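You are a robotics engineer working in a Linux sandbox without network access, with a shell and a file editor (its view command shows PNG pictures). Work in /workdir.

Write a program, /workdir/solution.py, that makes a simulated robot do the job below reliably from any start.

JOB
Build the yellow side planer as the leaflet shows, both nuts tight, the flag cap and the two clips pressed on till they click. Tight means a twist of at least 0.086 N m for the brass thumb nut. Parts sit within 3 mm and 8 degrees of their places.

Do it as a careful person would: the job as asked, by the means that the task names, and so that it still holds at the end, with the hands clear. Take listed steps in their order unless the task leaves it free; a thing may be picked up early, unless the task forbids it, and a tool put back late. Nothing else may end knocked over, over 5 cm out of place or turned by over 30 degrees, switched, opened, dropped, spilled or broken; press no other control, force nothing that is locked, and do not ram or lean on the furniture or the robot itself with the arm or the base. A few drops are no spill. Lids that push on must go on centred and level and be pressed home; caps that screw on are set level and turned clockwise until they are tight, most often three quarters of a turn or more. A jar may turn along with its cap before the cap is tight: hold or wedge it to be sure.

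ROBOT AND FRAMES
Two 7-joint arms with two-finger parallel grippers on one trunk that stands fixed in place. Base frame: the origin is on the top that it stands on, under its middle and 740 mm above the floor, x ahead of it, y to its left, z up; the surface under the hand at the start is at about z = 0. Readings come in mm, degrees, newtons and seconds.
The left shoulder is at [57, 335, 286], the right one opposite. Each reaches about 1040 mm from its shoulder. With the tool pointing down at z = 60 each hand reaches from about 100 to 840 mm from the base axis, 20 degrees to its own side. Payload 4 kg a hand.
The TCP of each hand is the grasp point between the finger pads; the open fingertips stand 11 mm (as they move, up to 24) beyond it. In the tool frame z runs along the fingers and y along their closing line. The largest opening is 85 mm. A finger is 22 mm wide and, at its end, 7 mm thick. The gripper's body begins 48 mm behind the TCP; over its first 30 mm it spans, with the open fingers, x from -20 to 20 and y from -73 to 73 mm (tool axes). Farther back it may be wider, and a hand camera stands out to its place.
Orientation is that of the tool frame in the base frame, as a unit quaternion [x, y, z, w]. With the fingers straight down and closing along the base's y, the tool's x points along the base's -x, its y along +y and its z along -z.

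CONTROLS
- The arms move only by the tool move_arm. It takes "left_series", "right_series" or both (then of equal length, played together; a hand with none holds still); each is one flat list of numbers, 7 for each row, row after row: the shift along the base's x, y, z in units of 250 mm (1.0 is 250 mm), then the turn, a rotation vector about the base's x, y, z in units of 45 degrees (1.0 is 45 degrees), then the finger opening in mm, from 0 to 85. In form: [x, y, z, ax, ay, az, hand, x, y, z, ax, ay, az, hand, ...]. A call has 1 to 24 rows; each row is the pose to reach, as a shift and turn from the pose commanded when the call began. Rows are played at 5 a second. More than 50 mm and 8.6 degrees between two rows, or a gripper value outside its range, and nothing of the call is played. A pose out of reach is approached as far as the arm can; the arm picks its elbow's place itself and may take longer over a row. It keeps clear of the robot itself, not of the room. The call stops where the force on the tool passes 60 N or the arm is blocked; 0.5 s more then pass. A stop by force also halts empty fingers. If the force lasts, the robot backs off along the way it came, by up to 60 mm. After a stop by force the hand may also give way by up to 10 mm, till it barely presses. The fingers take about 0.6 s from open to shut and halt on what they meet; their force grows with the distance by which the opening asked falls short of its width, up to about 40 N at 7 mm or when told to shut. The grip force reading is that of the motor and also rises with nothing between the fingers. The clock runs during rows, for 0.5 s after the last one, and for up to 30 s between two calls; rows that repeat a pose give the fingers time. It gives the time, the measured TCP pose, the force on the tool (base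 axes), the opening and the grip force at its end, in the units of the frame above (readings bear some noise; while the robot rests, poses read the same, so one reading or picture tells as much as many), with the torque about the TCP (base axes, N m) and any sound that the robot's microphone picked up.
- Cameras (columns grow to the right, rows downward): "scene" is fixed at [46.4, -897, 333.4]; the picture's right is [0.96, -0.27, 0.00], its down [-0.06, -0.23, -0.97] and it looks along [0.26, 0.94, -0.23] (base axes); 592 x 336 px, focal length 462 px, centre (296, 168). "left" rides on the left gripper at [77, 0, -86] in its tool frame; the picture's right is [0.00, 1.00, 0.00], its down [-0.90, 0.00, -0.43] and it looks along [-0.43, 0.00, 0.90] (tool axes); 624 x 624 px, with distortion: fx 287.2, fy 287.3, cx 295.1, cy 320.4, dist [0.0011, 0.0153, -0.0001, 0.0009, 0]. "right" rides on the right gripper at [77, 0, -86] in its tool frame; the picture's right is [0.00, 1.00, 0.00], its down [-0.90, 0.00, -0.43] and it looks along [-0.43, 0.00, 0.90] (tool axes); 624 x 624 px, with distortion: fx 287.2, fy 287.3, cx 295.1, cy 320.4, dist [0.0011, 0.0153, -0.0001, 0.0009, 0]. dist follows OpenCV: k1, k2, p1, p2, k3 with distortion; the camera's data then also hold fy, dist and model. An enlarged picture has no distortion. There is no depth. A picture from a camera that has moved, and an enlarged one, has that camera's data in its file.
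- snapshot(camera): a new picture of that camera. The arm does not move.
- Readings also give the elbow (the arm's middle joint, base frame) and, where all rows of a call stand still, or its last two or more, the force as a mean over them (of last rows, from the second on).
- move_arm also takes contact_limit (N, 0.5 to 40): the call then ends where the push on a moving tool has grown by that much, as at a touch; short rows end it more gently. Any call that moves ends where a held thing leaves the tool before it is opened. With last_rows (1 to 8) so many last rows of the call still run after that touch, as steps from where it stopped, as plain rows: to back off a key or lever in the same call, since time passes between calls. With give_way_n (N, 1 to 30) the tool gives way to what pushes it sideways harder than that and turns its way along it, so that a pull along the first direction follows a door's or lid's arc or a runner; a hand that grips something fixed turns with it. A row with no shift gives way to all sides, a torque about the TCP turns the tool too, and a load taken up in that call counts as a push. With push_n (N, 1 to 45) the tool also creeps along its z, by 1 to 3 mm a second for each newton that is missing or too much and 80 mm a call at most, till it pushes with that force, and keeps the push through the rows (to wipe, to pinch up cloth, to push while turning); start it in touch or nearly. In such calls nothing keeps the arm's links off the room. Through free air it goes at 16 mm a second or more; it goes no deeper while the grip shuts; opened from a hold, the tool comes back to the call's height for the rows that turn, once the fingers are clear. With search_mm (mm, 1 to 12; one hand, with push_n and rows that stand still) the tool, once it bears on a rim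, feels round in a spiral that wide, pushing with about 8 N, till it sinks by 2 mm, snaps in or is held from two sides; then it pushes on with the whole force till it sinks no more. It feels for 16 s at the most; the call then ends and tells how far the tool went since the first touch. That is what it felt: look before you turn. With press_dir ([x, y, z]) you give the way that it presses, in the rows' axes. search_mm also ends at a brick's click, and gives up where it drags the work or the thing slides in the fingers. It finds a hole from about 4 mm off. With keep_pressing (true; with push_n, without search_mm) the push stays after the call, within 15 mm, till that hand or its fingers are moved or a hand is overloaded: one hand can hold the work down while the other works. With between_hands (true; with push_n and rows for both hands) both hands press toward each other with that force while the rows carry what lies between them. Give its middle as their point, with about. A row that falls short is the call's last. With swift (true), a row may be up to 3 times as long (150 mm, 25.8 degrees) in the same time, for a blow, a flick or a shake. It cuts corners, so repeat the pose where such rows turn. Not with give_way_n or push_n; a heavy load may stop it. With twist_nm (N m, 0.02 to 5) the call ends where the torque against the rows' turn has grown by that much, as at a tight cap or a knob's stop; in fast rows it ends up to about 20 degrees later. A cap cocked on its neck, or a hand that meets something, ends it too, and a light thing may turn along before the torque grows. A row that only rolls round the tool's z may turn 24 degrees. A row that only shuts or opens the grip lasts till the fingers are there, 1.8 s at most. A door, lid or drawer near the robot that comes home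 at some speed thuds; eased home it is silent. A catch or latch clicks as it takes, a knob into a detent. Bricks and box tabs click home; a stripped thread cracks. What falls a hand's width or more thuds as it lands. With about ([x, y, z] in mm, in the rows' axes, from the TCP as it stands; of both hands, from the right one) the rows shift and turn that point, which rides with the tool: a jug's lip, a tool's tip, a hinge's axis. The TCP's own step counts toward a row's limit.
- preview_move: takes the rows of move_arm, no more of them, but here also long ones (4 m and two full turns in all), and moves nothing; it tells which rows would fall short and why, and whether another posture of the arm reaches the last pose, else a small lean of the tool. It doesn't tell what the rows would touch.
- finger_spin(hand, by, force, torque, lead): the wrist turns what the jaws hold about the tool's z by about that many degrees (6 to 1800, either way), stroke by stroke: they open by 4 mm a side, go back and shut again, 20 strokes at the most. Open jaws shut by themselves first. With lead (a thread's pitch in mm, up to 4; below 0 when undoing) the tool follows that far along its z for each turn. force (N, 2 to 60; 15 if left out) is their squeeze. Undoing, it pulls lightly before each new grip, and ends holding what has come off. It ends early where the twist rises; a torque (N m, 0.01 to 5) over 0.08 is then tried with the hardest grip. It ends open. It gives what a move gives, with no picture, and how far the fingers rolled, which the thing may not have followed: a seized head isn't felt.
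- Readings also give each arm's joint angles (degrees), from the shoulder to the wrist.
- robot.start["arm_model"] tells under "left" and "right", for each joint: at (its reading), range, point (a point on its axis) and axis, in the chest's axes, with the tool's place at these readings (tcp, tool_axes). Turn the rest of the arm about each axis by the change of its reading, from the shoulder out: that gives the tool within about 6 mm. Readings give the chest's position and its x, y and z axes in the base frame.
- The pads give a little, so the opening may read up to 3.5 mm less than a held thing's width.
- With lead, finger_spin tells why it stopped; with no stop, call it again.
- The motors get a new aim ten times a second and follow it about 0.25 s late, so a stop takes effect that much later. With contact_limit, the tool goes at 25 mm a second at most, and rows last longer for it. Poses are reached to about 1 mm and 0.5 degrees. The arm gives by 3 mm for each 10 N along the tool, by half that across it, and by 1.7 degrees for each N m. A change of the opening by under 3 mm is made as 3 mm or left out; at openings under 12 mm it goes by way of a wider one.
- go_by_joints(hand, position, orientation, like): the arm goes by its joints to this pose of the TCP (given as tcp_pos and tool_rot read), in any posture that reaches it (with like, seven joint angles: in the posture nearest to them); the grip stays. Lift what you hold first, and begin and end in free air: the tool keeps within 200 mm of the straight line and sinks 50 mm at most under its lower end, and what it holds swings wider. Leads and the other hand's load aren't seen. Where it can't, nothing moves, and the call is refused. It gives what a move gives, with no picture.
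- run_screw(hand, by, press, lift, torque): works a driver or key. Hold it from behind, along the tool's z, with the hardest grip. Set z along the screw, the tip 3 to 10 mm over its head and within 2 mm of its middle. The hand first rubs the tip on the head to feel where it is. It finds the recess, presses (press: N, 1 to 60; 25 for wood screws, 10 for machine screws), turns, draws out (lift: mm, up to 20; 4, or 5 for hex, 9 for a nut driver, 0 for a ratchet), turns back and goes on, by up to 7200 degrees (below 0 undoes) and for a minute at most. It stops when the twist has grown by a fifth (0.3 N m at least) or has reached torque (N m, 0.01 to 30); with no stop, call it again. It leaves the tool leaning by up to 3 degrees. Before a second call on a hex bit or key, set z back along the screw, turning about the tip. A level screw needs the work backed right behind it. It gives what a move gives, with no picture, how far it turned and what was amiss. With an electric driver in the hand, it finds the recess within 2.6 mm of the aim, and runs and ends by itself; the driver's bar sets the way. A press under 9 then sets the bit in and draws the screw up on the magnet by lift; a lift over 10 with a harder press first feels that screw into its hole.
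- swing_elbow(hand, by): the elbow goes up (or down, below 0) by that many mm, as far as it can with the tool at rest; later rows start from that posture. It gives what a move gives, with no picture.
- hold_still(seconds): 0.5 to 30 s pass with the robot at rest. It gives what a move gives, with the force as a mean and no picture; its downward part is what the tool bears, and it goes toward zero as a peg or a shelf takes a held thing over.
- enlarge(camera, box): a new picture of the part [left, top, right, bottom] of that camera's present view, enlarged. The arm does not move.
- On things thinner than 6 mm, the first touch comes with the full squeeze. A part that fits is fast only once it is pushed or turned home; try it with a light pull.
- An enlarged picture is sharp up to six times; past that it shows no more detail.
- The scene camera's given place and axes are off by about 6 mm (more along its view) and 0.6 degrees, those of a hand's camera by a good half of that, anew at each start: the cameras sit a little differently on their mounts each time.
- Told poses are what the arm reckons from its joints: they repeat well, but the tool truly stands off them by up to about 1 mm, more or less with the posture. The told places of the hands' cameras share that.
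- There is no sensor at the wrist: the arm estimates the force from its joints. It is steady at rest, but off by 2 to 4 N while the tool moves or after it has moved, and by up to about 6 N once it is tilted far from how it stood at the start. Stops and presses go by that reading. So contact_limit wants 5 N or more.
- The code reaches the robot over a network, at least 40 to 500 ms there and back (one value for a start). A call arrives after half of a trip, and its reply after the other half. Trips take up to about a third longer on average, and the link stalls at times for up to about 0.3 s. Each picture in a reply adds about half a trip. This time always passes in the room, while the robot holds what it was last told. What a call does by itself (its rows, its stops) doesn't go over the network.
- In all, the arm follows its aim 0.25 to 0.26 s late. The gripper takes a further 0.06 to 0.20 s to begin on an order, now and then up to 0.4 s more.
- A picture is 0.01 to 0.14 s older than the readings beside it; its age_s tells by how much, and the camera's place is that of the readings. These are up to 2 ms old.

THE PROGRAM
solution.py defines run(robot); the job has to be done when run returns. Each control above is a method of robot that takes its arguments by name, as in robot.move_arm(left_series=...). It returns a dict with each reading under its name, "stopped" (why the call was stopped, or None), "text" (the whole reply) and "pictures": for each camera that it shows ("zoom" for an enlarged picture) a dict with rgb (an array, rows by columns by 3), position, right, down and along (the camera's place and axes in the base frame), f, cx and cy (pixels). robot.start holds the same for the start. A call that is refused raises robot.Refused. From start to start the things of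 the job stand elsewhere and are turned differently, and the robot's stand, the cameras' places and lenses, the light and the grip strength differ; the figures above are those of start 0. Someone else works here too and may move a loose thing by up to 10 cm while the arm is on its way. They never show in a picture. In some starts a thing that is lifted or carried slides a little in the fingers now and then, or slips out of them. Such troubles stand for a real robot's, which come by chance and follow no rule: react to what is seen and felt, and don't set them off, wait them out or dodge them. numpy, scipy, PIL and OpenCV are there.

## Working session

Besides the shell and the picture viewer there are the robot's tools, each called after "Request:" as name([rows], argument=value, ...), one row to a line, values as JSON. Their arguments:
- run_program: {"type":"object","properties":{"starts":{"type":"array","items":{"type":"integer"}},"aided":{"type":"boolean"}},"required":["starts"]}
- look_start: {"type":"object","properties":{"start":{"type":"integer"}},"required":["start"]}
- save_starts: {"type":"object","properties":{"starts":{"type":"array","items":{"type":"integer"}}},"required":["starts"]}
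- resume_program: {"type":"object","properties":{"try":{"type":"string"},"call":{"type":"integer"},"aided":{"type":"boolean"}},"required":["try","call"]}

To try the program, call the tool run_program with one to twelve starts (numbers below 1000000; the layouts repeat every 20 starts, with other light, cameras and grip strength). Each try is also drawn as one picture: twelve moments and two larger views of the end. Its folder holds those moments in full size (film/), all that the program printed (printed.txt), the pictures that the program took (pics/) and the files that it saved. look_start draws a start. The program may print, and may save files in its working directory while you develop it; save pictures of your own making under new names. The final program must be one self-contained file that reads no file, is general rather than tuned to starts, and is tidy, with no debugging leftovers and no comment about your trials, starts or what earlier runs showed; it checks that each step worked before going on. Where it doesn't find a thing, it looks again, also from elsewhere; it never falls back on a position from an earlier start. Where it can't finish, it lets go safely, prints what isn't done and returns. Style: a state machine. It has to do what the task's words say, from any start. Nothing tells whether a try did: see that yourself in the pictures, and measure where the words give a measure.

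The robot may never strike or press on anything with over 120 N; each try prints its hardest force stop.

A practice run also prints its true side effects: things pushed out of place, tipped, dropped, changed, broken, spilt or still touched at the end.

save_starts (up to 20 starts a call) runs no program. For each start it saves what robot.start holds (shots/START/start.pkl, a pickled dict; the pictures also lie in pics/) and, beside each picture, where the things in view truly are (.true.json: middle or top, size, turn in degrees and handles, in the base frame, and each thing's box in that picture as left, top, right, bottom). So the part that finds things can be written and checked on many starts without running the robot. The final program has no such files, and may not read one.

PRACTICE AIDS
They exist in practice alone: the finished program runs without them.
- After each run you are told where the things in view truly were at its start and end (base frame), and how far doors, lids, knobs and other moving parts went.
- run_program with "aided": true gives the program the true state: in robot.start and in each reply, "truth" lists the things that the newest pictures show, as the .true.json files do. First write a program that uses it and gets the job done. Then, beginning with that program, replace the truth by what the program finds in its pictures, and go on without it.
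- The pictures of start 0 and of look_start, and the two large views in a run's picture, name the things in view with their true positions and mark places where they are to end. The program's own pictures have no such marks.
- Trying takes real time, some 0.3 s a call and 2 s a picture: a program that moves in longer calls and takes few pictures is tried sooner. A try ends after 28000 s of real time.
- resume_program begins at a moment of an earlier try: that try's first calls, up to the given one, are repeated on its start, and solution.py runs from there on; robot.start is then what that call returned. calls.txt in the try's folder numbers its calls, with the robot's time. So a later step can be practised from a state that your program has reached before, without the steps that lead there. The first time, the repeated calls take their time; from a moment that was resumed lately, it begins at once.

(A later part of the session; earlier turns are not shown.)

```bash
cd /workdir && cat src/j_job.py
```

```text
# ---------------------------------------------------------------- the job, as a state machine

class State(enum.Enum):
    FIND_HULL = enum.auto()
    CALIBRATE = enum.auto()
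    SURVEY = enum.auto()
    CHOOSE = enum.auto()
    APPROACH = enum.auto()
    GRASP = enum.auto()
    CARRY = enum.auto()
    SET_ASIDE = enum.auto()
    INSERT = enum.auto()
    SCREW = enum.auto()
    PRESS = enum.auto()
    RELEASE = enum.auto()
    INSPECT = enum.auto()
    RECOVER = enum.auto()
    FINISH = enum.auto()
    END = enum.auto()


PATIENCE = 10               # setbacks that one step may have
INSPECTIONS = 3             # at most, before the cover and at the end
TOUCH, FIRM, HARDEST_PRESS = 8.0, 18.0, 52.0        # N
TIGHT = 0.18                # N m
THREAD_PITCH = 0.8
NUT_GRIP = 16.0, 24.0       # the openings with which a nut is held and let go
LOOK_FROM = 55.0            # how far above a grip the hand stops for a close look
NEXT = {"set": State.RELEASE, "screw": State.SCREW, "press": State.PRESS}
RETRIES = [(0, 0), (0, 0), (1.2, 0), (-1.2, 0), (0, 1.2), (0, -1.2), (2.4, 0), (-2.4, 0)]


class Job:
    """Each state is the method of its name, and returns the next state."""

    def __init__(self, robot):
        self.link = Link(robot)
        self.arms = [Arm(self.link, name) for name in ("left", "right")]
        self.world = World()
        self.planner = Planner(self.world, self.arms)
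        self.router = Planner(self.world, self.arms, slack=1)
        self.crew = Crew(self.planner)
        self.eyes = Eyes(self.crew)
        self.calibrated = False
        self.plan = None
        self.held = None            # the held part's pose in the tool's frame
        self.seat = None            # where it is going, as the working arm tells it
        self.barred = []
        self.inspections = collections.Counter()
        self.setbacks = collections.Counter()

    def run(self, state=State.FIND_HULL):
        while state is not State.END:
            try:
                state = getattr(self, state.name.lower())()
            except Setback as setback:
                print(f"{state.name}: {setback}")
                state = State.RECOVER if self.patient() else State.FINISH

    def patient(self):
        """Counts a setback against the present step, and tells whether to go on with it."""
        step = next(iter(self.world.todo), None)
        self.setbacks[step] += 1
        return self.setbacks[step] <= PATIENCE

    def find_hull(self):
        self.world.set_board(levelled(self.eyes.find_hull()))
        return State.CALIBRATE

    def calibrate(self):
        hulls = [self.eyes.calibrate(arm) for arm in self.arms]
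        self.world.set_board(raised(hulls[1], BOARD_TOP - hulls[1][2, 3]))
        for arm, hull in zip(self.arms, hulls):
            arm.offset = self.world.board[:3, 3] - hull[:3, 3]
            arm.aim = shift(*arm.offset) @ arm.aim
        self.calibrated = True
        return State.SURVEY

    def survey(self):
        self.eyes.survey()
        return State.CHOOSE

    def choose(self):
        world = self.world
        for step, thing in itertools.product(world.todo, list(world.loose)):
            if step.kind is world.todo[0].kind and step.way == "set" and thing in world.loose and world.is_on(step, thing):
                world.loose.remove(thing)
                world.build_in(step, world.seat(step, thing.pose))
        step = next(iter(world.todo), None)
        if (step is None or step.kind is COVER) and self.inspections[step] < INSPECTIONS:
            return State.INSPECT
        if step is None:
            return State.FINISH
        things = [thing for thing in world.loose if thing.kind is step.kind]
        if not things:
            world.loose = []
            raise Setback(f"no {step.kind.name} is to be seen")
        self.plan = self.planner.choose(things, step, self.barred)
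        if self.plan is None:
            self.barred = []
            self.eyes.doubts += things
            raise Setback(f"the {step.kind.name} lies where no hand can take it")
        return State.APPROACH

    def approach(self):
        plan, world = self.plan, self.world
        arm, thing = plan.arm, plan.thing
        pick = thing.pose @ plan.grip.taking
        self.barred.append((arm, pick))
        if np.linalg.norm(step_between(arm.aim, raised(pick, LOOK_FROM))) > 25:
            self.crew.travel(arm, pick, plan.joints)
        arm.opening = plan.opening
        arm.move(raised(pick, LOOK_FROM), raised(pick, LOOK_FROM))
        seen = self.eyes.confirm(arm, thing)
        if seen is None:
            self.eyes.doubts.append(thing)
            raise Setback(f"the {thing.kind.name} is not where it was seen")
        self.barred.pop()
        plan.thing = world.loose[world.loose.index(thing)] = seen
        change = np.linalg.norm(step_between(pick, plan.thing.pose @ plan.grip.taking))
        if change < 9 and self.planner.pick_cost(plan.thing, plan.grip)[0] < np.inf:
            return State.GRASP
        return State.CHOOSE if self.patient() else State.FINISH

    def grasp(self):
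        plan, world = self.plan, self.world
        arm, thing, grip = plan.arm, plan.thing, plan.grip
        pick = thing.pose @ grip.taking
        self.barred.append((arm, pick))
        arm.opening = opening = self.planner.pick_cost(thing, grip)[1]
        arm.move(raised(pick, LOOK_FROM - 10))
        if arm.feel(pick, TOUCH + 2, step=5) and arm.tool[2, 3] > pick[2, 3] + 2:
            raise Setback(f"the fingers met something on their way down to the {thing.kind.name}")
        miss = (inv(arm.tool) @ pick)[:3, 3] * (1, 0, 1)
        arm.set_opening(grip.width - thing.kind.squeeze)
        if not self.holding():
            arm.set_opening(opening)
            self.eyes.doubts.append(thing)
            raise Setback(f"the fingers did not shut on the {thing.kind.name}")
        world.loose.remove(thing)
        self.held = shift(*miss) @ inv(grip.tool)
        if plan.goal.step and world.is_on(plan.goal.step, thing):
            self.seat = shift(*thing.pose[:2, 3] - plan.goal.pose[:2, 3]) @ plan.goal.pose
            return NEXT[plan.goal.step.way]
        arm.move(raised(arm.aim, LIFT), step=8)
        return State.CARRY

    def holding(self):
        arm, width = self.plan.arm, self.plan.grip.width
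        return 0.72 * width < arm.width < width + 4 and arm.reading("finger_force") > 0.9

    def look_in_hand(self):
        """Measures the held part's pose; returns the grip as it really is."""
        plan = self.plan
        if not self.holding():
            raise Setback(f"the {plan.thing.kind.name} has slipped out of the fingers")
        fit = self.eyes.in_hand(plan.arm, plan.thing.kind, self.held)
        if fit.support > 0.5:
            self.held = fit.pose
        return Grip(inv(self.held), inv(self.held), plan.grip.width)

    def carry(self):
        plan = self.plan
        arm, grip = plan.arm, self.look_in_hand()
        for goal in self.router.goals_for(plan, grip):
            way = self.router.carriage(arm, arm.joints, arm.aim, plan.thing, grip, goal)
            if way:
                plan.goal = goal
                arm.follow(way)
                return State.INSERT if goal.step else State.SET_ASIDE
        self.put_down()
        raise Setback(f"the {plan.thing.kind.name} can be set nowhere as it is held")

    def put_down(self):
        """Lowers what is held onto whatever is under it, and lets go."""
        arm = self.plan.arm
        lowest = self.plan.thing.kind.shape.lowest(arm.tool @ self.held)
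        arm.feel(raised(arm.aim, -max(1.0, lowest)), TOUCH - 2, step=5)
        self.let_go()

    def let_go(self):
        arm = self.plan.arm
        arm.set_opening(self.plan.grip.width + 8)
        self.held = None
        arm.move(raised(arm.aim, LOOK_FROM - 10), step=15)

    def set_aside(self):
        plan = self.plan
        grip = self.look_in_hand()
        place, early = plan.goal.pose @ grip.tool, self.router.place_cost(plan.thing, grip, plan.goal)[1]
        plan.arm.move(raised(place, early + 6), step=8)
        plan.arm.feel(raised(place, early or -plan.thing.kind.overshoot), TOUCH - 2)
        self.let_go()
        self.world.loose.append(Thing(plan.thing.kind, plan.goal.pose))
        return State.CHOOSE if self.patient() else State.FINISH

    def insert(self):
        plan, world = self.plan, self.world
        arm, kind, step = plan.arm, plan.thing.kind, plan.goal.step
        for offset in RETRIES:
            hull = self.look_at_base()
            grip = self.look_in_hand()
            plan.goal.pose = world.seat(step, plan.goal.pose)
            self.seat = hull @ inv(world.hull.pose) @ plan.goal.pose
            cost, early = self.router.place_cost(plan.thing, grip, plan.goal)
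            if cost == np.inf:
                break
            place = self.seat @ grip.tool
            across = place[:3, 1] * (1, 1, 0)
            place = shift(*offset[0] * np.cross(across, EZ) + offset[1] * across) @ place
            arm.move(raised(place, kind.engages + HOVER), raised(place, kind.engages + 4), step=8)
            if self.lower(raised(place, early or -kind.overshoot), early):
                return NEXT[step.way]
            arm.move(raised(arm.aim, place[2, 3] - arm.aim[2, 3] + kind.engages + HOVER), step=8)
        print(f"INSERT: the {kind.name} did not go on; it is taken anew")
        plan.goal = Goal(plan.thing.pose)
        return State.CARRY if self.patient() else State.FINISH

    def lower(self, goal, early):
        """Lowers the held part gently, then firmly, then feeling round. Tells whether it has found its seat."""
        arm, kind, step = self.plan.arm, self.plan.thing.kind, self.plan.goal.step
        centred = np.hypot(*apply(inv(self.held), (0, 0, fingertip(arm.width) - 5))[:2]) < 12
        enough = max(step.leeway, kind.drops + 1.2)
        arm.feel(goal, TOUCH)
        height = self.height()
        for _ in range(3):
            if not centred and step.leeway + early < height < kind.engages - 4:
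                arm.stir(FIRM)
                arm.feel(goal, 0.6 * FIRM)
                height = self.height()
        if height > step.leeway + early and centred and not kind.gentle:
            arm.feel(goal, FIRM)
            height = self.height()
        if height > enough and centred and not kind.gentle:
            arm.search()
            height = self.height()
        return height <= enough

    def height(self):
        """How far above its seat the held part is seen; infinite if it is askew."""
        self.look_in_hand()
        T = self.plan.arm.tool @ self.held
        return self.plan.thing.kind.height(T, self.seat) if np.linalg.norm(step_between(self.seat, T)[3:]) < 6 else np.inf

    def look_at_base(self):
        """The hull's pose as the working arm tells it. A held cover hides the hull, and is taken aside for that."""
        arm, kind = self.plan.arm, self.plan.thing.kind
        hover = arm.aim
        if kind is COVER:
            arm.move(raised(hover, 30), shift(90, 0, 30) @ hover)
        hull = self.eyes.base(arm, [(kind.shape, arm.tool @ self.held)])
        if kind is COVER:
            arm.move(raised(hover, 30), hover)
        return hull

    def screw(self):
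        arm = self.plan.arm
        shut, wide = NUT_GRIP
        left = (arm.tool @ self.held)[2, 3] - self.seat[2, 3]
        lowest = pose(swing(arm.aim[:3, 2], -EZ) @ arm.aim[:3, :3], self.seat[:3, 3] + EZ * (1.8 + fingertip(shut)))

        def at(roll, strokes):
            return raised(lowest, max(0.0, left - THREAD_PITCH * strokes / 5)) @ turn(EZ, roll)

        axis = shift(*(arm.tool @ self.held)[:3, 3])
        arm.play([axis @ turn(-EZ, roll) @ inv(axis) @ arm.aim for roll in np.linspace(0, STROKE, 5)[1:]], [shut] * 4)
        arm.set_opening(wide)
        self.held = None
        arm.move(at(STROKE, 0))
        rolls = np.array([1, -1, -3, -3, -1, 1, 3, 3]) * STROKE / 3
        count = int(np.clip(left / THREAD_PITCH * 180 / STROKE - 8, 0, 30))
        if count and arm.play([at(roll, k) for k in range(count) for roll in rolls], ([wide] * 3 + [shut] * 4 + [wide]) * count)["stopped"]:
            raise Setback("the hand met something as it turned the nut")
        tight = 0
        for k in range(count, count + 30):
            arm.opening = wide
            arm.move(at(-STROKE, k))
            reply = self.link.call("finger_spin", hand=arm.name, by=2 * STROKE, force=15, torque=TIGHT, lead=THREAD_PITCH)
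            arm.aim, arm.opening = arm.tool, arm.width
            if "nothing" in str(reply["stopped"]):
                break
            tight = tight + 1 if "twist" in str(reply["stopped"]) else 0
            if tight == 2:
                return State.RELEASE
        raise Setback("the nut did not get tight")

    def press(self):
        arm, snaps = self.plan.arm, self.link.snaps
        start, resting = arm.aim, arm.reading("ft_force")[2]
        for depth in np.arange(2.5, 36, 2.5):
            stopped = arm.play([raised(start, 1.2 - depth)] + [raised(start, -depth)] * 2)["stopped"]
            if stopped or self.link.snaps > snaps or arm.reading("ft_force")[2] - resting > HARDEST_PRESS:
                break
        arm.play(line(arm.aim, raised(start, arm.tool[2, 3] - start[2, 3] - 1), 5, 5))
        if self.link.snaps > snaps or arm.feel(raised(arm.aim, self.plan.goal.engages + HOVER), TOUCH):
            return State.RELEASE
        print(f"PRESS: the {self.plan.thing.kind.name} did not click")
        return State.INSERT if self.patient() else State.FINISH

    def release(self):
        plan, world = self.plan, self.world
        arm, step = plan.arm, plan.goal.step
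        self.let_go()
        if step.way != "set":
            self.seat = self.eyes.base(arm, [(step.kind.shape, self.seat)]) @ inv(world.hull.pose) @ world.seat(step, self.seat)
        seen = self.eyes.near_seat(arm, step.kind, self.seat)
        if seen is None:
            raise Setback(f"the {step.kind.name} is not on its seat")
        if not is_home(seen, self.seat):
            print(f"RELEASE: the {step.kind.name} is caught above its seat; it is taken anew")
            world.loose.append(seen)
            return State.CHOOSE if self.patient() else State.FINISH
        world.build_in(step, world.seat(step, self.seat))
        self.barred = []
        return State.CHOOSE

    def inspect(self):
        """Looks over what the cover is about to hide or, at the end, over the parts on top."""
        world, arm = self.world, self.plan.arm
        stage = next(iter(world.todo), None)
        self.inspections[stage] += 1
        if not self.crew.hover(arm, looking_down(*world.hull.pose[:2, 3], 190)):
            raise Setback(f"the {arm.name} arm does not reach over the hull")
        hull = self.eyes.base(arm)
        amiss = [step for step, seat in world.seats.items() if (stage or step.way == "press")
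                 and not is_home(self.eyes.near_seat(arm, step.kind, hull @ seat, world.built[step]), hull @ seat)]
        for step in amiss:
            world.take_out(step)
        if amiss:
            raise Setback("no longer on its seat: " + ", ".join(step.kind.name for step in amiss))
        self.inspections[stage] = INSPECTIONS
        return State.CHOOSE

    def recover(self):
        for arm in self.arms:
            arm.aim = arm.tool
        if self.held is not None and self.holding():
            self.plan.arm.move(raised(self.plan.arm.aim, LIFT), step=8)
            return State.CARRY
        self.unhand()
        return State.SURVEY if self.calibrated else State.FIND_HULL

    def unhand(self):
        """Opens fingers that are shut on nothing, or on something that they do not carry."""
        self.held = None
        if self.plan and self.plan.arm.opening < self.plan.grip.width:
            self.plan.arm.set_opening(max(self.plan.arm.width, self.plan.grip.width) + 8)

    def finish(self):
        with contextlib.suppress(Setback):
            if self.held is not None and self.holding():
                self.put_down()
        with contextlib.suppress(Setback):
            self.unhand()
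        for arm in self.arms:
            with contextlib.suppress(Setback):
                self.crew.park(arm)
        todo = [step.kind.name for step in self.world.todo]
        print("Not done: " + ", ".join(todo) if todo else "The planer is built.")
        return State.END


def run(robot):
    Job(robot).run()
```

```bash
cd /workdir && cat src/c_fit.py src/h_see.py
```

```text
# ---------------------------------------------------------------- pictures, and fitting shapes to them

TONES = {       # logarithms of brightness, red over green and blue over green, against the board's wood; and their spreads
    "wood": ((-0.1, 0.01, 0.0), (0.25, 0.04, 0.05)),
    "rim": ((-0.3, -0.15, 0.1), (0.3, 0.09, 0.05)),
    "mat": ((-0.45, -0.32, 0.2), (0.3, 0.04, 0.04)),
    "teal": ((-0.7, -0.62, 0.47), (0.4, 0.1, 0.09)),
    "white": ((0.35, -0.15, 0.27), (0.2, 0.04, 0.04)),
    "grey": ((-0.35, -0.17, 0.3), (0.22, 0.05, 0.05)),
    "black": ((-1.05, -0.13, 0.27), (0.3, 0.06, 0.07)),
    "yellow": ((-0.3, 0.01, -1.18), (0.25, 0.05, 0.18)),
    "glossy yellow": ((-0.1, 0.0, -0.83), (0.18, 0.035, 0.14)),
    "brass": ((-0.3, 0.08, -0.58), (0.45, 0.12, 0.17)),
    "orange": ((-0.42, 0.63, -0.5), (0.25, 0.08, 0.1)),
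    "red": ((-0.65, 0.82, 0.2), (0.45, 0.28, 0.1)),
    "blue": ((-0.45, -0.46, 0.72), (0.45, 0.16, 0.15))}
HUES = {colour: (colour,) for colour in TONES} | {      # the tones that count for a colour
    "grey": ("grey", "black"), "black": ("grey", "black"), "yellow": ("yellow", "glossy yellow", "brass")}
USUAL_WOOD = np.array([4.9, 0.24, -0.38])
EDGE_FLOOR = 0.012      # the contrast from which a step in a picture counts as an edge
EDGE_DOUBT = 4.0        # neighbouring edge points err together, so each counts for less


class View:
    """A picture without distortion, its camera's pose, and the (shape, pose) pairs that may hide things in it."""

    def __init__(self, picture, camera, screens=(), tool=None, wood=USUAL_WOOD):
        self.picture = picture
        self.f = picture["f"]
        self.centre = np.array([picture["cx"], picture["cy"]])
        self.size = np.array(picture["rgb"].shape[1::-1])
        self.camera = camera
        self.screens = list(screens)
        self.tool = tool
        self.wood = wood

    def shrunk(self, scale):
        size = np.round(self.size * min(scale, 1.0)).astype(int)
        cx, cy = (self.centre + 0.5) * size / self.size - 0.5
        rgb = cv2.resize(self.picture["rgb"], size, interpolation=cv2.INTER_AREA)
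        return View(dict(rgb=rgb, f=self.f * size[0] / self.size[0], cx=cx, cy=cy), self.camera, self.screens, self.tool, self.wood)

    def within(self, frame):
        """The same view in another frame."""
        back = inv(frame)
        return View(self.picture, back @ self.camera, [(shape, back @ T) for shape, T in self.screens], back @ self.tool, self.wood)

    def smooth(self):
        return cv2.GaussianBlur(self.picture["rgb"].astype(np.float32), (0, 0), 0.9)

    def tones(self):
        logs = np.log(self.smooth + 4)
        return np.dstack([logs.mean(axis=2), logs[..., 0] - logs[..., 1], logs[..., 2] - logs[..., 1]])

    def colours(self):
        """For each colour, how likely each pixel is to be of it."""
        odds = {}
        for colour, (mean, spread) in TONES.items():
            away = np.square((self.tones - np.float32(self.wood + mean)) / np.float32(spread)) @ np.ones(3, np.float32)
            odds[colour] = (1 + away / 8) ** -5.5 / float(np.prod(spread))
        total = sum(odds.values())
        return {colour: odds[colour] / total for colour in TONES}

    def likeness(self, colour):
        return sum(self.colours[tone] for tone in HUES[colour])

    @property
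    def eye(self):
        return self.camera[:3, 3]

    def project(self, points):
        local = (np.asarray(points, float) - self.eye) @ self.camera[:3, :3]
        depth = np.maximum(local[..., 2], 1.0)
        return self.centre + self.f * local[..., :2] / depth[..., None], depth

    def at_height(self, pixels, z):
        flat = (np.asarray(pixels, float) - self.centre) / self.f
        rays = np.concatenate([flat, np.ones_like(flat[..., :1])], axis=-1) @ self.camera[:3, :3].T
        return self.eye + rays * ((z - self.eye[2]) / np.minimum(rays[..., 2], -1e-3))[..., None]

    def pixel_size(self, point):
        return float(self.project(point)[1] / self.f)

    def sees(self, points):
        pixels = self.project(points)[0]
        seen = np.all((pixels >= 2) & (pixels <= self.size - 3), axis=1)
        for shape, T in self.screens:
            seen &= ~shape.hides(T, self.eye, points, 0.5)
        return seen

    def outlines(self, shape, T):
        """For each solid: its outline's corners in the shape's frame, their pixels, and the rounding in pixels."""
        for solid in shape.solids:
            pixels, depth = self.project(apply(T, solid.corners))
            order = cv2.convexHull(pixels.astype(np.float32), returnPoints=False)[:, 0]
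            yield solid, solid.corners[order], pixels[order], solid.rounding * self.f / depth.mean()

    def mask(self, shape, T, grown=0.0):
        image = np.zeros(self.size[::-1], np.uint8)
        for _, corners, pixels, rounding in self.outlines(shape, T):
            polygon = np.round(np.clip(pixels, -2e4, 2e4) * 8).astype(np.int32)
            cv2.fillConvexPoly(image, polygon, 1, shift=3)
            width = int(min(2 * (rounding + grown / self.pixel_size(apply(T, corners.mean(axis=0)))), 200))
            if width > 1:
                cv2.polylines(image, [polygon], True, 1, width, shift=3)
        return image.astype(bool)


def outward(pixels):
    """Outward normals of the sides of a convex polygon, and the sides' lengths."""
    sides = np.roll(pixels, -1, axis=0) - pixels
    normals = unit(sides[:, ::-1] * (1, -1))
    if np.sum(normals * (pixels - pixels.mean(axis=0))) < 0:
        normals = -normals
    return normals, np.linalg.norm(sides, axis=1)


def edge_points(shape, T, view, spacing=5.0):
    """Where the shape's edges ought to show: points (shape's frame), picture normals, and which are outline."""
    outlines = [(s, c, p, r) + outward(p) for s, c, p, r in view.outlines(shape, T)]
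    points, normals = [np.zeros((0, 3))], [np.zeros((0, 2))]
    for solid, corners, pixels, rounding, side_normals, lengths in outlines:
        if not solid.outlined:
            continue
        ends = np.cumsum(lengths)
        along = np.arange(spacing / 2, ends[-1], max(spacing, ends[-1] / 400))
        side = np.searchsorted(ends, along)
        share = (1 - (ends[side] - along) / np.maximum(lengths[side], 1e-9))[:, None]
        local = corners[side] * (1 - share) + corners[(side + 1) % len(corners)] * share
        normal = side_normals[side]
        world = apply(T, local)
        lines = view.project(world)[0] - view.centre
        across = unit(np.c_[normal, -np.sum(normal * lines, axis=1) / view.f]) @ view.camera[:3, :3].T
        local = local + solid.rounding * across @ T[:3, :3]
        at = view.project(apply(T, local))[0]
        free = np.ones(len(at), bool)
        for other, _, polygon, grown, other_normals, _ in outlines:
            if other is not solid:
                free &= (at @ other_normals.T - np.sum(polygon * other_normals, axis=1)).max(axis=1) > grown + 1.5
        points.append(local[free])
        normals.append(normal[free])
    count = sum(map(len, points))
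    if len(shape.marks):
        world = apply(T, shape.marks[:, :3])
        facing = np.sum(unit(view.eye - world) * (shape.marks[:, 6:] @ T[:3, :3].T), axis=1) > 0.2
        facing &= ~shape.hides(T, view.eye, world + shape.marks[:, 6:] @ T[:3, :3].T * 0.3)
        shown = shape.marks[facing]
        direction = view.project(apply(T, shown[:, :3] + 0.1 * shown[:, 3:6]))[0] - view.project(world[facing])[0]
        points.append(shown[:, :3])
        normals.append(unit(direction[:, ::-1] * (1, -1)))
    points, normals = np.vstack(points), np.vstack(normals)
    outline = np.arange(len(points)) < count
    seen = view.sees(apply(T, points)) if len(points) else np.zeros(0, bool)
    return points[seen], normals[seen], outline[seen]


def sample(image, pixels):
    pixels = pixels.astype(np.float32)
    return cv2.remap(image, pixels[..., 0], pixels[..., 1], cv2.INTER_LINEAR, borderMode=cv2.BORDER_REPLICATE)


class Edges:
    """The strongest steps in a picture across each expected edge point."""

    KEPT = 4

    def __init__(self, shape, T, view, reach, likeness=None):
        self.view = view
        self.points, self.normals, self.outline = edge_points(shape, T, view)
        self.found = self.strength = np.zeros((0, self.KEPT))
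        if not len(self.points):
            return
        pixels, depth = view.project(apply(T, self.points))
        half = int(np.clip(reach * view.f / np.median(depth), 3, 70)) + 3
        steps = np.arange(-half, half + 1)
        line = pixels[:, None] + self.normals[:, None] * steps[:, None]
        aside = self.normals[:, None, ::-1] * (1.5, -1.5)
        profile = sum(sample(view.smooth, line + k * aside) for k in (-1, 0, 1)) / 3
        change = (profile[:, 2:] - profile[:, :-2]) / 2
        height = np.linalg.norm(change, axis=2)
        contrast = np.linalg.norm(change / (profile[:, 1:-1] + 25), axis=2)
        middle, before, after = height[:, 1:-1], height[:, :-2], height[:, 2:]
        strength = np.where((middle >= before) & (middle > after), contrast[:, 1:-1], 0.0)
        if likeness is not None:
            inner = sample(likeness, line[:, 2:-2] - 3 * self.normals[:, None])
            outer = sample(likeness, line[:, 2:-2] + 3 * self.normals[:, None])
            strength *= np.where(self.outline[:, None], 0.3 + 1.2 * np.clip(inner - outer, -0.15, 1), 1.0)
        fine = 0.5 * (before - after) / np.minimum(before - 2 * middle + after, -1e-6)
        best = np.argsort(-strength, axis=1)[:, :self.KEPT]
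        offsets = np.take_along_axis(steps[2:-2] + np.clip(fine, -0.5, 0.5), best, axis=1)
        self.found = np.sum(pixels * self.normals, axis=1)[:, None] + offsets
        self.strength = np.take_along_axis(strength, best, axis=1)

    def misses(self, T):
        """Distance (mm) from each expected point to each step, and its change with a nudge of T."""
        world = apply(T, self.points)
        pixels, depth = self.view.project(world)
        lines = (pixels - self.view.centre) / self.view.f
        across = np.c_[self.normals, -np.sum(self.normals * lines, axis=1)] @ self.view.camera[:3, :3].T
        slope = np.c_[across, np.radians(np.cross(world - T[:3, 3], across))]
        return (self.found - np.sum(pixels * self.normals, axis=1)[:, None]) * (depth / self.view.f)[:, None], slope

    def pulls(self, T, spread):
        """The likeliest step for each point: its miss, its weight and the slope."""
        miss, slope = self.misses(T)
        strongest = self.strength.max(axis=1, keepdims=True) + 1e-9
        belief = self.strength ** 2 / (self.strength ** 2 + EDGE_FLOOR ** 2) * (0.15 + 0.85 * self.strength / strongest)
        belief = belief * np.exp(-0.5 * (miss / spread) ** 2)
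        best = belief.argmax(axis=1)[:, None]
        return np.take_along_axis(miss, best, axis=1)[:, 0], np.take_along_axis(belief, best, axis=1)[:, 0], slope


@dataclass
class Fit:
    pose: np.ndarray
    support: float        # the share of expected edge points that the pictures bear out
    count: int            # how many edge points were in view


def fit_shape(shape, expected, view, sigma, reach=2.0, likeness=None):
    """Moves a shape until its edges lie on those of the view, which it looks for within `reach` mm.

    sigma tells how far (mm, degrees; the view's axes) it may be from the expected pose.
    """
    T, stiffness = expected, np.diag(1 / np.square(np.asarray(sigma, float)))
    finest = max(0.15, 0.7 * view.pixel_size(T[:3, 3]))
    for k in range(max(0, int(np.log(reach / finest) / 0.51)) + 3):
        spread = max(finest, reach * 0.6 ** k)
        edges = Edges(shape, T, view, 2 * spread, likeness)
        if not len(edges.points):
            return Fit(T, 0.0, 0)
        for _ in range(4):
            miss, weight, slope = edges.pulls(T, spread)
            scaled = slope.T * (weight / (EDGE_DOUBT * spread) ** 2)
            T = nudged(T, np.linalg.solve(scaled @ slope + stiffness,
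                                          scaled @ miss + stiffness @ step_between(T, expected)))
    return Fit(T, float(edges.pulls(T, 2 * finest)[1].mean()), len(edges.points))


# ---------------------------------------------------------------- recognising parts

def covered(view, screens, grown):
    image = np.zeros(view.size[::-1], bool)
    for shape, T in screens:
        image |= view.mask(shape, T, grown)
    return image


def blanks(view, colour):
    """The view's screens, less the hull and the cover where a part of that colour would show as it lies on them."""
    return [(shape, T) for shape, T in view.screens if colour == HULL.colour or shape not in (HULL.shape, COVER.shape)]


def look_alikes(kind):
    return [other for other in PARTS if HUES[other.colour] == HUES[kind.colour]]


@dataclass(eq=False)
class Sighting:
    thing: Thing
    support: float      # by the edges
    fill: float         # the share of its silhouette that has its hue
    seen: float         # the share of its upper half that nothing hides
    worth: float        # against rivals for the same patch

    @property
    def sure(self):
        return self.support > 0.5 and self.fill > 0.3 and self.seen > 0.6 and self.worth > 1.25

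    @property
    def firm(self):
        return self.sure and self.support > 0.6 and self.worth > 1.65


class Patch:
    """What a view shows in one hue, within reach (mm) of a point."""

    SPILL = 0.25        # what a silhouette loses for a pixel of another hue

    def __init__(self, view, kinds, near, reach):
        self.view, self.kinds, self.near, self.reach = view, kinds, near, reach
        self.size = max(kind.painted.size for kind in kinds)
        self.coarse = view.shrunk(view.pixel_size(near) / min(self.size / 45, min(k.painted.size for k in kinds) / 18))
        self.gain = self.coarse.likeness(kinds[0].colour) - self.SPILL
        self.gain[covered(self.coarse, blanks(view, kinds[0].colour), 0.5)] = 0.0

    def laid(self, kind, T, level):
        """The pose with that turn in which the part lies on the level and shows at the patch's point."""
        T = raised(T, level - kind.shape.lowest(T))
        middle = apply(T, kind.painted.middle)
        return shift(*self.view.at_height(self.view.project(self.near)[0], middle[2]) - middle) @ T

    def align(self, kind, T):
        """How much of the hue the part's silhouette takes in at best, and its pose, shifted level to there."""
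        view, middle = self.coarse, apply(T, kind.painted.middle)
        mask = view.mask(kind.painted, T).astype(np.uint8)
        left, top, width, height = cv2.boundingRect(mask)
        if not width:
            return -np.inf, T
        gains = cv2.matchTemplate(self.gain, np.float32(mask[top:top + height, left:left + width]), cv2.TM_CCORR)
        pixels = np.indices(gains.shape)[::-1].transpose(1, 2, 0) - (left, top) + view.project(middle)[0]
        gains[np.linalg.norm(pixels - view.project(self.near)[0], axis=2) * view.pixel_size(self.near) > self.reach] = -np.inf
        best = np.unravel_index(gains.argmax(), gains.shape)
        return float(gains[best]), shift(*view.at_height(pixels[best], middle[2]) - middle) @ T

    def ways_to_lie(self, kind, rest, relief):
        """The few poses, with their gains, in which the part in that rest fits the patch best."""
        levels = relief.levels(self.near, self.reach + self.size / 2)
        step = min(15, 750 / kind.shape.size)
        yaws = np.arange(0, 360 / kind.symmetry if abs(rest[2, 2]) > 0.5 else 360, step)
        found = []
        for _, T in unlike([self.align(kind, self.laid(kind, turn(EZ, yaw) @ rest, levels[0])) for yaw in yaws]):
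            for level in levels:
                way = self.align(kind, self.laid(kind, T, level))
                for by in np.array([1.0, 0.6, 0.3]) * step:
                    rested = relief.settle(kind, way[1], level)
                    way = max((self.align(kind, nudged(rested, np.r_[0, 0, 0, EZ * by * k])) for k in (0, -1, 1)), key=lambda way: way[0])
                found.append(way)
        return unlike(found)

    def judge(self, kind, T, scale, oddness=0.0):
        """The sighting of a part that is fitted to the view's edges from that pose."""
        askew = min(angle_between(T[2, :3], rest[2, :3]) for rest in kind.rests) > 4
        play = 1 + kind.shape.size / 25
        sigma = (2 * play, 2 * play) + ((1.5, 4, 4) if askew else (0.4, 0.5, 0.5)) + (8,)
        fit = fit_shape(kind.shape, T, self.view, sigma, play, self.view.likeness(kind.colour) if kind.painted is kind.shape else None)
        thing = Thing(kind, kind.usual(fit.pose))
        mask = self.coarse.mask(kind.painted, fit.pose) & (self.gain != 0)
        gain, area = self.gain[mask].sum(), max(1, mask.sum())
        shade = self.coarse.colours[kind.colour][mask].sum() / max(1.0, gain + self.SPILL * area)
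        worth = fit.support + gain / scale + 0.4 * shade - oddness
        paint = apply(fit.pose, kind.painted.skin())
        seen = self.view.sees(paint[paint[:, 2] >= paint[:, 2].mean()]).mean()
        return Sighting(thing, fit.support, gain / area + self.SPILL, seen, worth)

    def recognise(self, relief, guesses=()):
        """The best sighting of a part that lies on the relief, or hangs at the pose of one of the guesses."""
        ways = [(gain, kind, T, 0.03 * rank) for kind in self.kinds for rank, rest in enumerate(kind.rests)
                for gain, T in self.ways_to_lie(kind, rest, relief)]
        most, kind, T, _ = max(ways, key=lambda way: way[0])
        scale = (1 - self.SPILL) * max(1, self.coarse.mask(kind.painted, T).sum())
        sightings = [self.judge(guess.kind, guess.pose, scale, -0.06) for guess in guesses]
        for gain, kind, T, oddness in ways:
            if gain >= most - 0.3 * scale:
                sighting = self.judge(kind, T, scale, oddness)
                rested = Thing(kind, relief.settle(kind, sighting.thing.pose, kind.shape.lowest(sighting.thing.pose)))
                sighting.worth -= 0.015 * min(20.0, np.linalg.norm(rested.skin - sighting.thing.skin, axis=1).mean())
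                sightings.append(sighting)
        return max(sightings, key=lambda sighting: sighting.worth)


def unlike(ways, count=4):
    """The best of some (gain, pose) pairs, leaving out those that are much like a better one."""
    kept = []
    for gain, T in sorted(ways, key=lambda way: -way[0]):
        steps = [step_between(T, other) for _, other in kept]
        if len(kept) < count and all(abs(step[2]) > 4 or np.linalg.norm(step[3:]) > 35 for step in steps):
            kept.append((gain, T))
    return kept
```

```bash
cd /workdir && cat src/d_arm.py src/f_world.py
```

```text
# ---------------------------------------------------------------- the arms

class Setback(Exception):
    """A move did not go as planned; the step has to be taken up anew."""


class Refusal(Setback):
    """The robot did not take a call."""


class Chain:
    """An arm's kinematics."""

    SWIVELS = (0, -35, 35, -70, 70)

    def __init__(self, model, chest):
        self.limits = np.array(model["range"])
        self.axes, self.points = unit(model["axis"]), np.array(model["point"]) + chest
        self.home = pose(np.array(model["tool_axes"]).T, np.array(model["tcp"]) + chest)
        self.home, self.points, self.axes = self.forward(-np.array(model["at"]))
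        self.signs = np.sign(self.axes.sum(axis=1))
        self.shoulder = np.r_[self.points[0, :2], self.points[1, 2]]
        self.wrist = apply(inv(self.home), self.points[5])

    def forward(self, joints):
        """The tool's pose, and a point on each joint's axis with its direction."""
        rot, at, points, axes = np.eye(3), np.zeros(3), np.empty((7, 3)), np.empty((7, 3))
        for k, (point, axis) in enumerate(zip(self.points, self.axes)):
            points[k], axes[k] = rot @ point + at, rot @ axis
            rot = rot @ rotation(axis * joints[k])
            at = points[k] - rot @ point
        return pose(rot, at) @ self.home, points, axes

    def follow(self, joints, goal, rounds=2):
        """The joints after a short step to the goal, made with the least joint motion."""
        for _ in range(rounds):
            tool, points, axes = self.forward(joints)
            slope = np.r_[np.radians(np.cross(axes, tool[:3, 3] - points)).T, axes.T]
            joints = joints + slope.T @ np.linalg.solve(slope @ slope.T + 1e-4 * np.eye(6), step_between(tool, goal))
        return joints

    def spare(self, joints):
        return np.minimum(joints - self.limits[:, 0], self.limits[:, 1] - joints)

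    def strain(self, joints):
        """Grows toward the joints' limits, and is infinite close to them."""
        spare = self.spare(joints)
        if spare.min() < 3.0:
            return np.inf
        return float(np.sum(np.clip(1 - spare / (30, 20, 30, 12, 40, 15, 25), 0, 1) ** 2)
                     + 0.3 * (joints[2] / 70) ** 2 + 0.3 * (joints[4] / 90) ** 2)

    def postures(self, goal):
        """Rough joint angles that reach the goal with the elbow up, the easiest first."""
        upper, fore = np.diff(self.points[[1, 3, 5], 2])
        x, y, z = apply(goal, self.wrist) - self.shoulder
        bend = (x * x + y * y + z * z - upper ** 2 - fore ** 2) / (2 * upper * fore)
        found = []
        for swivel in np.radians(self.SWIVELS) if abs(bend) < 0.95 else ():
            out = fore * np.sqrt(1 - bend ** 2)
            if x * x + y * y <= (out * np.sin(swivel)) ** 2:
                continue
            ahead = np.sqrt(x * x + y * y - (out * np.sin(swivel)) ** 2)
            arm = np.degrees([np.arctan2(y, x) - np.arctan2(out * np.sin(swivel), ahead),
                              np.arctan2(ahead, z) - np.arctan2(out * np.cos(swivel), upper + fore * bend),
                              swivel, np.arccos(bend)])
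            rest = functools.reduce(np.matmul, [rotation(axis * a) for axis, a in zip((EZ, EY, EZ, EY), arm)]).T
            rest = rest @ goal[:3, :3] @ self.home[:3, :3].T
            for s in (1, -1):
                wrist = np.degrees([np.arctan2(s * rest[1, 2], s * rest[0, 2]), s * np.arccos(np.clip(rest[2, 2], -1, 1)),
                                    np.arctan2(s * rest[2, 1], -s * rest[2, 0])])
                joints = np.r_[arm, wrist] * self.signs
                found.append((self.strain(joints), joints))
        return sorted((entry for entry in found if entry[0] < np.inf), key=lambda entry: entry[0])

    def bones(self, joints):
        """Centres of balls that fill the arm: six for the upper arm, then the forearm, the wrist and the links' overhangs."""
        tool, points, _ = self.forward(joints)
        shoulder, elbow, wrist = points[[1, 3, 5]]
        return np.vstack([np.linspace(shoulder, elbow, 6), np.linspace(elbow, wrist, 6)[1:],
                          np.linspace(wrist, apply(tool, (0, 0, -170)), 4)[1:],
                          elbow + 25 * unit(elbow - shoulder), wrist + 35 * unit(wrist - elbow)])


def line(start, goal, step, turn_step):
    """Poses from the start (left out) to the goal."""
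    change = step_between(start, goal)
    count = int(max(np.linalg.norm(change[:3]) / step, np.linalg.norm(change[3:]) / turn_step) + 0.999) or 1
    return [nudged(start, change * k / count) for k in range(1, count + 1)]


class Link:
    """The robot, its newest readings, and how many snaps it has heard."""

    def __init__(self, robot):
        self.robot = robot
        self.readings = robot.start
        self.snaps = 0

    def call(self, control, **arguments):
        try:
            reply = getattr(self.robot, control)(**arguments)
        except self.robot.Refused as refusal:
            raise Refusal(f"{control} was refused: {refusal}") from refusal
        if "left_tcp_pos" in reply:
            self.readings = reply
        self.snaps += any(sound in str(reply.get("heard")) for sound in ("snap", "click"))
        return reply


class Arm:
    """One arm with its hand and camera. Poses are in the frame that both arms share."""

    PITCH = np.radians(25.5)
    NOMINAL_MOUNT = pose(np.c_[EY, (-np.cos(PITCH), 0, -np.sin(PITCH)), (-np.sin(PITCH), 0, np.cos(PITCH))], (77, 0, -86))

    def __init__(self, link, name):
        start = link.robot.start
        self.link = link
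        self.name = name
        self.chain = Chain(start["arm_model"][name], np.array(start["chest position"]))
        self.lens = start["pictures"][name]
        self.mount = self.NOMINAL_MOUNT
        self.wood = USUAL_WOOD              # how its camera shows the board
        self.offset = np.zeros(3)           # from what this arm tells to the shared frame
        self.aim = self.tool                # the pose last commanded
        self.opening = min(85.0, self.width)

    def reading(self, what):
        return np.array(self.link.readings[f"{self.name}_{what}"], float)

    @property
    def tool(self):
        return pose(Rotation.from_quat(self.reading("tool_rot")).as_matrix(), self.reading("tcp_pos") + self.offset)

    @property
    def joints(self):
        return self.reading("joint angles")

    @property
    def width(self):
        return float(self.reading("grip_width"))

    def play(self, poses, openings=None, **options):
        """Runs through the poses, one for each row. Returns the last reply; a stop ends the run."""
        openings = [self.opening] * len(poses) if openings is None else openings
        for first in range(0, len(poses), 24):
            chunk, widths = poses[first:first + 24], openings[first:first + 24]
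            rows = [np.r_[step_between(self.aim, goal) / (250, 250, 250, 45, 45, 45), width] for goal, width in zip(chunk, widths)]
            reply = self.link.call("move_arm", **{f"{self.name}_series": np.ravel(rows).tolist()}, **options)
            self.aim, self.opening = chunk[-1], widths[-1]
            if reply["stopped"] or options.keys() & {"push_n", "give_way_n"} or "out of reach" in reply["text"]:
                self.aim = self.tool
            if reply["stopped"]:
                break
        return reply

    def move(self, *goals, step=30.0):
        """Goes through the goals in straight lines, in free air."""
        poses = [self.aim]
        for goal in goals:
            poses += line(poses[-1], goal, step, 6.0)
        self.follow(poses[1:])

    def follow(self, poses):
        """Runs through the poses, in free air."""
        self.arrived(poses[-1], self.play(poses))

    def feel(self, goal, force, step=3.0):
        """Goes straight toward the goal till it meets that force. Tells whether it did."""
        start, change = self.aim, step_between(self.aim, goal)
        reply = self.play(line(start, goal, step, 2.0), contact_limit=force)
        if "on the row's line" in reply["text"]:
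            self.aim = nudged(start, change * (step_between(start, self.tool)[:3] @ change[:3]) / (change[:3] @ change[:3]))
        return bool(reply["stopped"])

    def search(self):
        """Feels round, from a rim that a held part bears on, till the part sinks."""
        if not self.play([self.aim], push_n=12, search_mm=4, press_dir=[0, 0, -1])["stopped"]:
            self.go_by_joints(self.tool, self.joints)       # takes the load off

    def stir(self, force):
        """Moves in a small level circle, bearing down a little, so that a held part slips off an edge."""
        start = self.aim
        self.play([shift(*point) @ start for point in np.vstack([ring(0, 0, -1, 1.6, 12), -EZ])], contact_limit=force)
        self.play([start])

    def set_opening(self, opening):
        self.play([self.aim], [float(np.clip(opening, 0, 85))])

    def go_by_joints(self, goal, joints):
        """Goes to the goal in that posture. Where that is refused it goes by halves, and may end close by."""
        share = 1.0
        for _ in range(14):
            between = self.joints + share * (joints - self.joints)
            tool = goal if share == 1 else self.chain.forward(between)[0]
            try:
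                reply = self.link.call("go_by_joints", hand=self.name, position=(tool[:3, 3] - self.offset).tolist(),
                                       orientation=Rotation.from_matrix(tool[:3, :3]).as_quat().tolist(), like=between.tolist())
            except Refusal:
                if np.abs(joints - self.joints).max() < 12:
                    return
                share /= 2
                continue
            self.arrived(tool, reply)
            if share == 1:
                return
            share = 1.0
        raise Setback(f"the {self.name} arm finds no way")

    def arrived(self, goal, reply):
        miss = step_between(self.tool, goal)
        if reply["stopped"] or np.linalg.norm(miss[:3]) > 6 or np.linalg.norm(miss[3:]) > 3:
            self.aim = self.tool
            raise Setback(f"the {self.name} arm was stopped: {reply['stopped'] or 'it fell short'}")
        self.aim = goal

    def look(self, points=None, border=6.0):
        """A view that takes in the points with a border (mm), or all that the camera sees."""
        size = self.lens["rgb"].shape[0]
        middle, half = np.full(2, size / 2), size / 2
        if points is not None:
            pixels, depth = View(self.lens, self.tool @ self.mount).project(points)
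            low, high = np.clip([pixels.min(axis=0), pixels.max(axis=0)], 0, size)
            half = np.clip((high - low).max() / 2 + border * self.lens["f"] / np.median(depth), size / 12, size / 2)
            middle = np.clip((low + high) / 2, half, size - half)
        window = [int(round(v)) for v in np.r_[middle - half, middle + half]]
        picture = self.link.call("enlarge", camera=self.name, box=window)["pictures"]["zoom"]
        u, _, vt = np.linalg.svd(np.c_[picture["right"], picture["down"], picture["along"]])
        tool = pose(u @ vt @ self.NOMINAL_MOUNT[:3, :3].T, self.tool[:3, 3])
        return View(picture, tool @ self.mount, [(hand_shape(round(self.width, 1)), tool)], tool, self.wood)


# ---------------------------------------------------------------- what stands where

class Pillar(Solid):
    """A solid with all that lies under it: a hand that is clear of it can come straight down."""

    def __init__(self, corners, rounding=0.0):
        corners = np.asarray(corners, float)
        super().__init__(np.vstack([corners, corners * (1, 1, 0) - 60 * EZ]), rounding)
        self.low, self.high = self.corners.min(axis=0) - rounding, self.corners.max(axis=0) + rounding


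class Thing:
    def __init__(self, kind, T):
        self.kind = kind
        self.pose = T
        self.pillars = [Pillar(apply(T, solid.corners), solid.rounding) for solid in kind.shape.solids]

    @property
    def middle(self):
        return apply(self.pose, self.kind.shape.middle)

    @property
    def skin(self):
        return apply(self.pose, self.kind.shape.skin())


ROOMY = 4.0     # more spare room than this is not worth having


def spare_room(pillars, points, needs):
    """By how much the tightest of the points has more room than it needs."""
    reach = np.max(needs) + ROOMY
    low, high = points.min(axis=0) - reach, points.max(axis=0) + reach
    spare = min(ROOMY, float((points[:, 2] - needs).min()))
    for pillar in pillars:
        if (pillar.low < high).all() and (pillar.high > low).all():
            near = np.flatnonzero(points[:, 2] < pillar.high[2] + reach)
            near = near[((points[near] > pillar.low - reach) & (points[near] < pillar.high + reach)).all(axis=1)]
            if len(near):
                spare = min(spare, float((pillar.gap(points[near]) - needs[near]).min()))
    return spare


def hand_room(pillars, tool, opening):
    points, needs = hand_probes(round(opening))
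    return spare_room(pillars, apply(tool, points), needs)


BOARD = Shape([box((-120, 180), (-380, 380), (-BOARD_TOP, 0))])         # in the hull's frame, as are the next two
BLOCKS = Shape([box((-58, -46), (-20, 20), (-1, 9)), box((46, 58), (-20, 20), (-1, 9)), box((-20, 20), (-139, -127), (-1, 9)),
                box((-4, 4), (110, 118), (-1, 9)), box((55, 75), (-216, -186), (-1, 8)), box((59, 73), (-309, -301), (-1, 8))])
LEAFLET = Shape([Solid([(x, y, z - BOARD_TOP) for x, z in ((192, 0), (390, 272), (420, 272)) for y in (-270, 260)])])


class World:
    """The board, the hull in its jig, the parts that are on it, and the loose ones."""

    def __init__(self):
        self.board = self.hull = None
        self.bench = []
        self.clutter = []           # pillars for what is no part of the job
        self.loose = []
        self.seats = {}             # for each step that is done, its part's pose in the hull's frame
        self.built = {}

    def set_board(self, hull):
        """Lays out the board, the jig and the leaflet around the hull's first pose."""
        self.board = hull
        self.bench = [Pillar(apply(hull, solid.corners)) for solid in BOARD.solids + BLOCKS.solids + LEAFLET.solids]
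        self.set_hull(hull)

    def set_hull(self, T):
        self.hull = Thing(HULL, T)
        self.built = {step: Thing(step.kind, T @ seat) for step, seat in self.seats.items()}

    def build_in(self, step, T):
        self.seats[step] = inv(self.hull.pose) @ T
        self.built[step] = Thing(step.kind, T)

    def take_out(self, step):
        del self.seats[step], self.built[step]

    @property
    def todo(self):
        return [step for step in STEPS if step not in self.seats]

    def seat(self, step, near=None):
        """Where the step's part is to end; of the turns in which it looks the same, the one nearest to a pose."""
        seats = [self.hull.pose @ step.seat @ turn(EZ, 360 * k / step.kind.symmetry) for k in range(step.kind.symmetry)]
        return seats[0] if near is None else max(seats, key=lambda T: T[:3, 0] @ near[:3, 0])

    def is_on(self, step, thing):
        """Whether a loose thing has found the step's seat, fastened or not."""
        seat = self.seat(step, thing.pose)
        gap = step_between(seat, thing.pose)
        return bool(thing.kind is step.kind and np.hypot(*gap[:2]) < 3 and np.linalg.norm(gap[3:]) < 9
                    and -3 < thing.kind.height(thing.pose, seat) < step.leeway)

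    @contextlib.contextmanager
    def supposing(self, thing, moved):
        """The world as it would be with a loose thing moved."""
        loose = self.loose
        self.loose = [moved if t is thing else t for t in loose]
        try:
            yield
        finally:
            self.loose = loose

    def things(self, without=None):
        return [thing for thing in [self.hull, *self.built.values(), *self.loose] if thing not in (without, None)]

    def screens(self, without=None):
        """The things as they hide others, lowered a little so that they leave what stands on them in view."""
        return [(thing.kind.shape, raised(thing.pose, -1.2)) for thing in self.things(without)]

    def pillars(self, without=None):
        return self.bench + self.clutter + [p for thing in self.things(without) for p in thing.pillars]


class Relief:
    """The heights of all that a part can lie on, in cells of a millimetre, with some play at each edge."""

    CORNER = np.array([0, -700])
    SIZE = np.array([750, 1400])

    def __init__(self, world=None, without=None):
        heights = np.full(self.SIZE[::-1], 0 if world else BOARD_TOP, np.float32)
        tops = []
        if world:
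            bearers = world.bench[:-1] + [p for t in world.things(without) for p in t.pillars]
            tops = [(p.high[2], p.high[2], p.corners) for p in bearers]
            hollows = [flat(rectangle((-12, 38), ends), 0) for ends in POCKETS] + [ring(x, y, 0, 9) for x, y in SLUG_HOLES]
            rim, floor = world.hull.pillars[0].high[2] + 0.1, world.hull.pose[2, 3] + POCKET_FLOOR
            tops += [(rim, floor, apply(world.hull.pose, hollow)) for hollow in hollows]
        for _, height, corners in sorted(tops, key=lambda top: top[0]):
            outline = cv2.convexHull(np.round((corners[:, :2] - self.CORNER) * 8).astype(np.int32))
            cv2.fillConvexPoly(heights, outline, float(height), shift=3)
        play = cv2.getStructuringElement(cv2.MORPH_ELLIPSE, (5, 5))
        self.low, self.high = cv2.erode(heights, play), cv2.dilate(heights, play)

    def under(self, points, level):
        """The heights under the points; close to an edge, whichever is nearest to the level."""
        cells = np.clip(np.round(points[..., :2] - self.CORNER).astype(int), 0, self.SIZE - 1)
        return np.clip(level, self.low[cells[..., 1], cells[..., 0]], self.high[cells[..., 1], cells[..., 0]])

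    def levels(self, point, radius):
        """The heights that take up some room around a point."""
        around = np.vstack([ring(*point, radius * share) for share in (0.1, 0.4, 0.7, 1.0)])
        heights, counts = np.unique(np.round(self.under(around, 0.0)), return_counts=True)
        return heights[np.argsort(-counts)[:3]]

    def settle(self, kind, T, level):
        """The pose in which a part comes to rest if it sinks and tips, its weight staying over the same spot."""
        centre = apply(T, kind.balance)
        skin = apply(T, kind.shape.skin(max(2.5, kind.shape.size / 40))) - centre
        rot = np.eye(3)
        for step in (8, 8, 8, 8, 4, 4, 2, 1, 0.5):
            tries = np.array([rot] + [rotation(axis) @ rot for axis in ring(0, 0, 0, step, 8)])
            points = skin @ tries.transpose(0, 2, 1)
            heights = (self.under(points + centre, level) - points[..., 2]).max(axis=1)
            best = np.argmin(heights + 0.012 * step * (np.arange(9) > 0))
            rot = tries[best]
        return pose(rot, np.r_[centre[:2], heights[best]]) @ shift(*-centre) @ T
```

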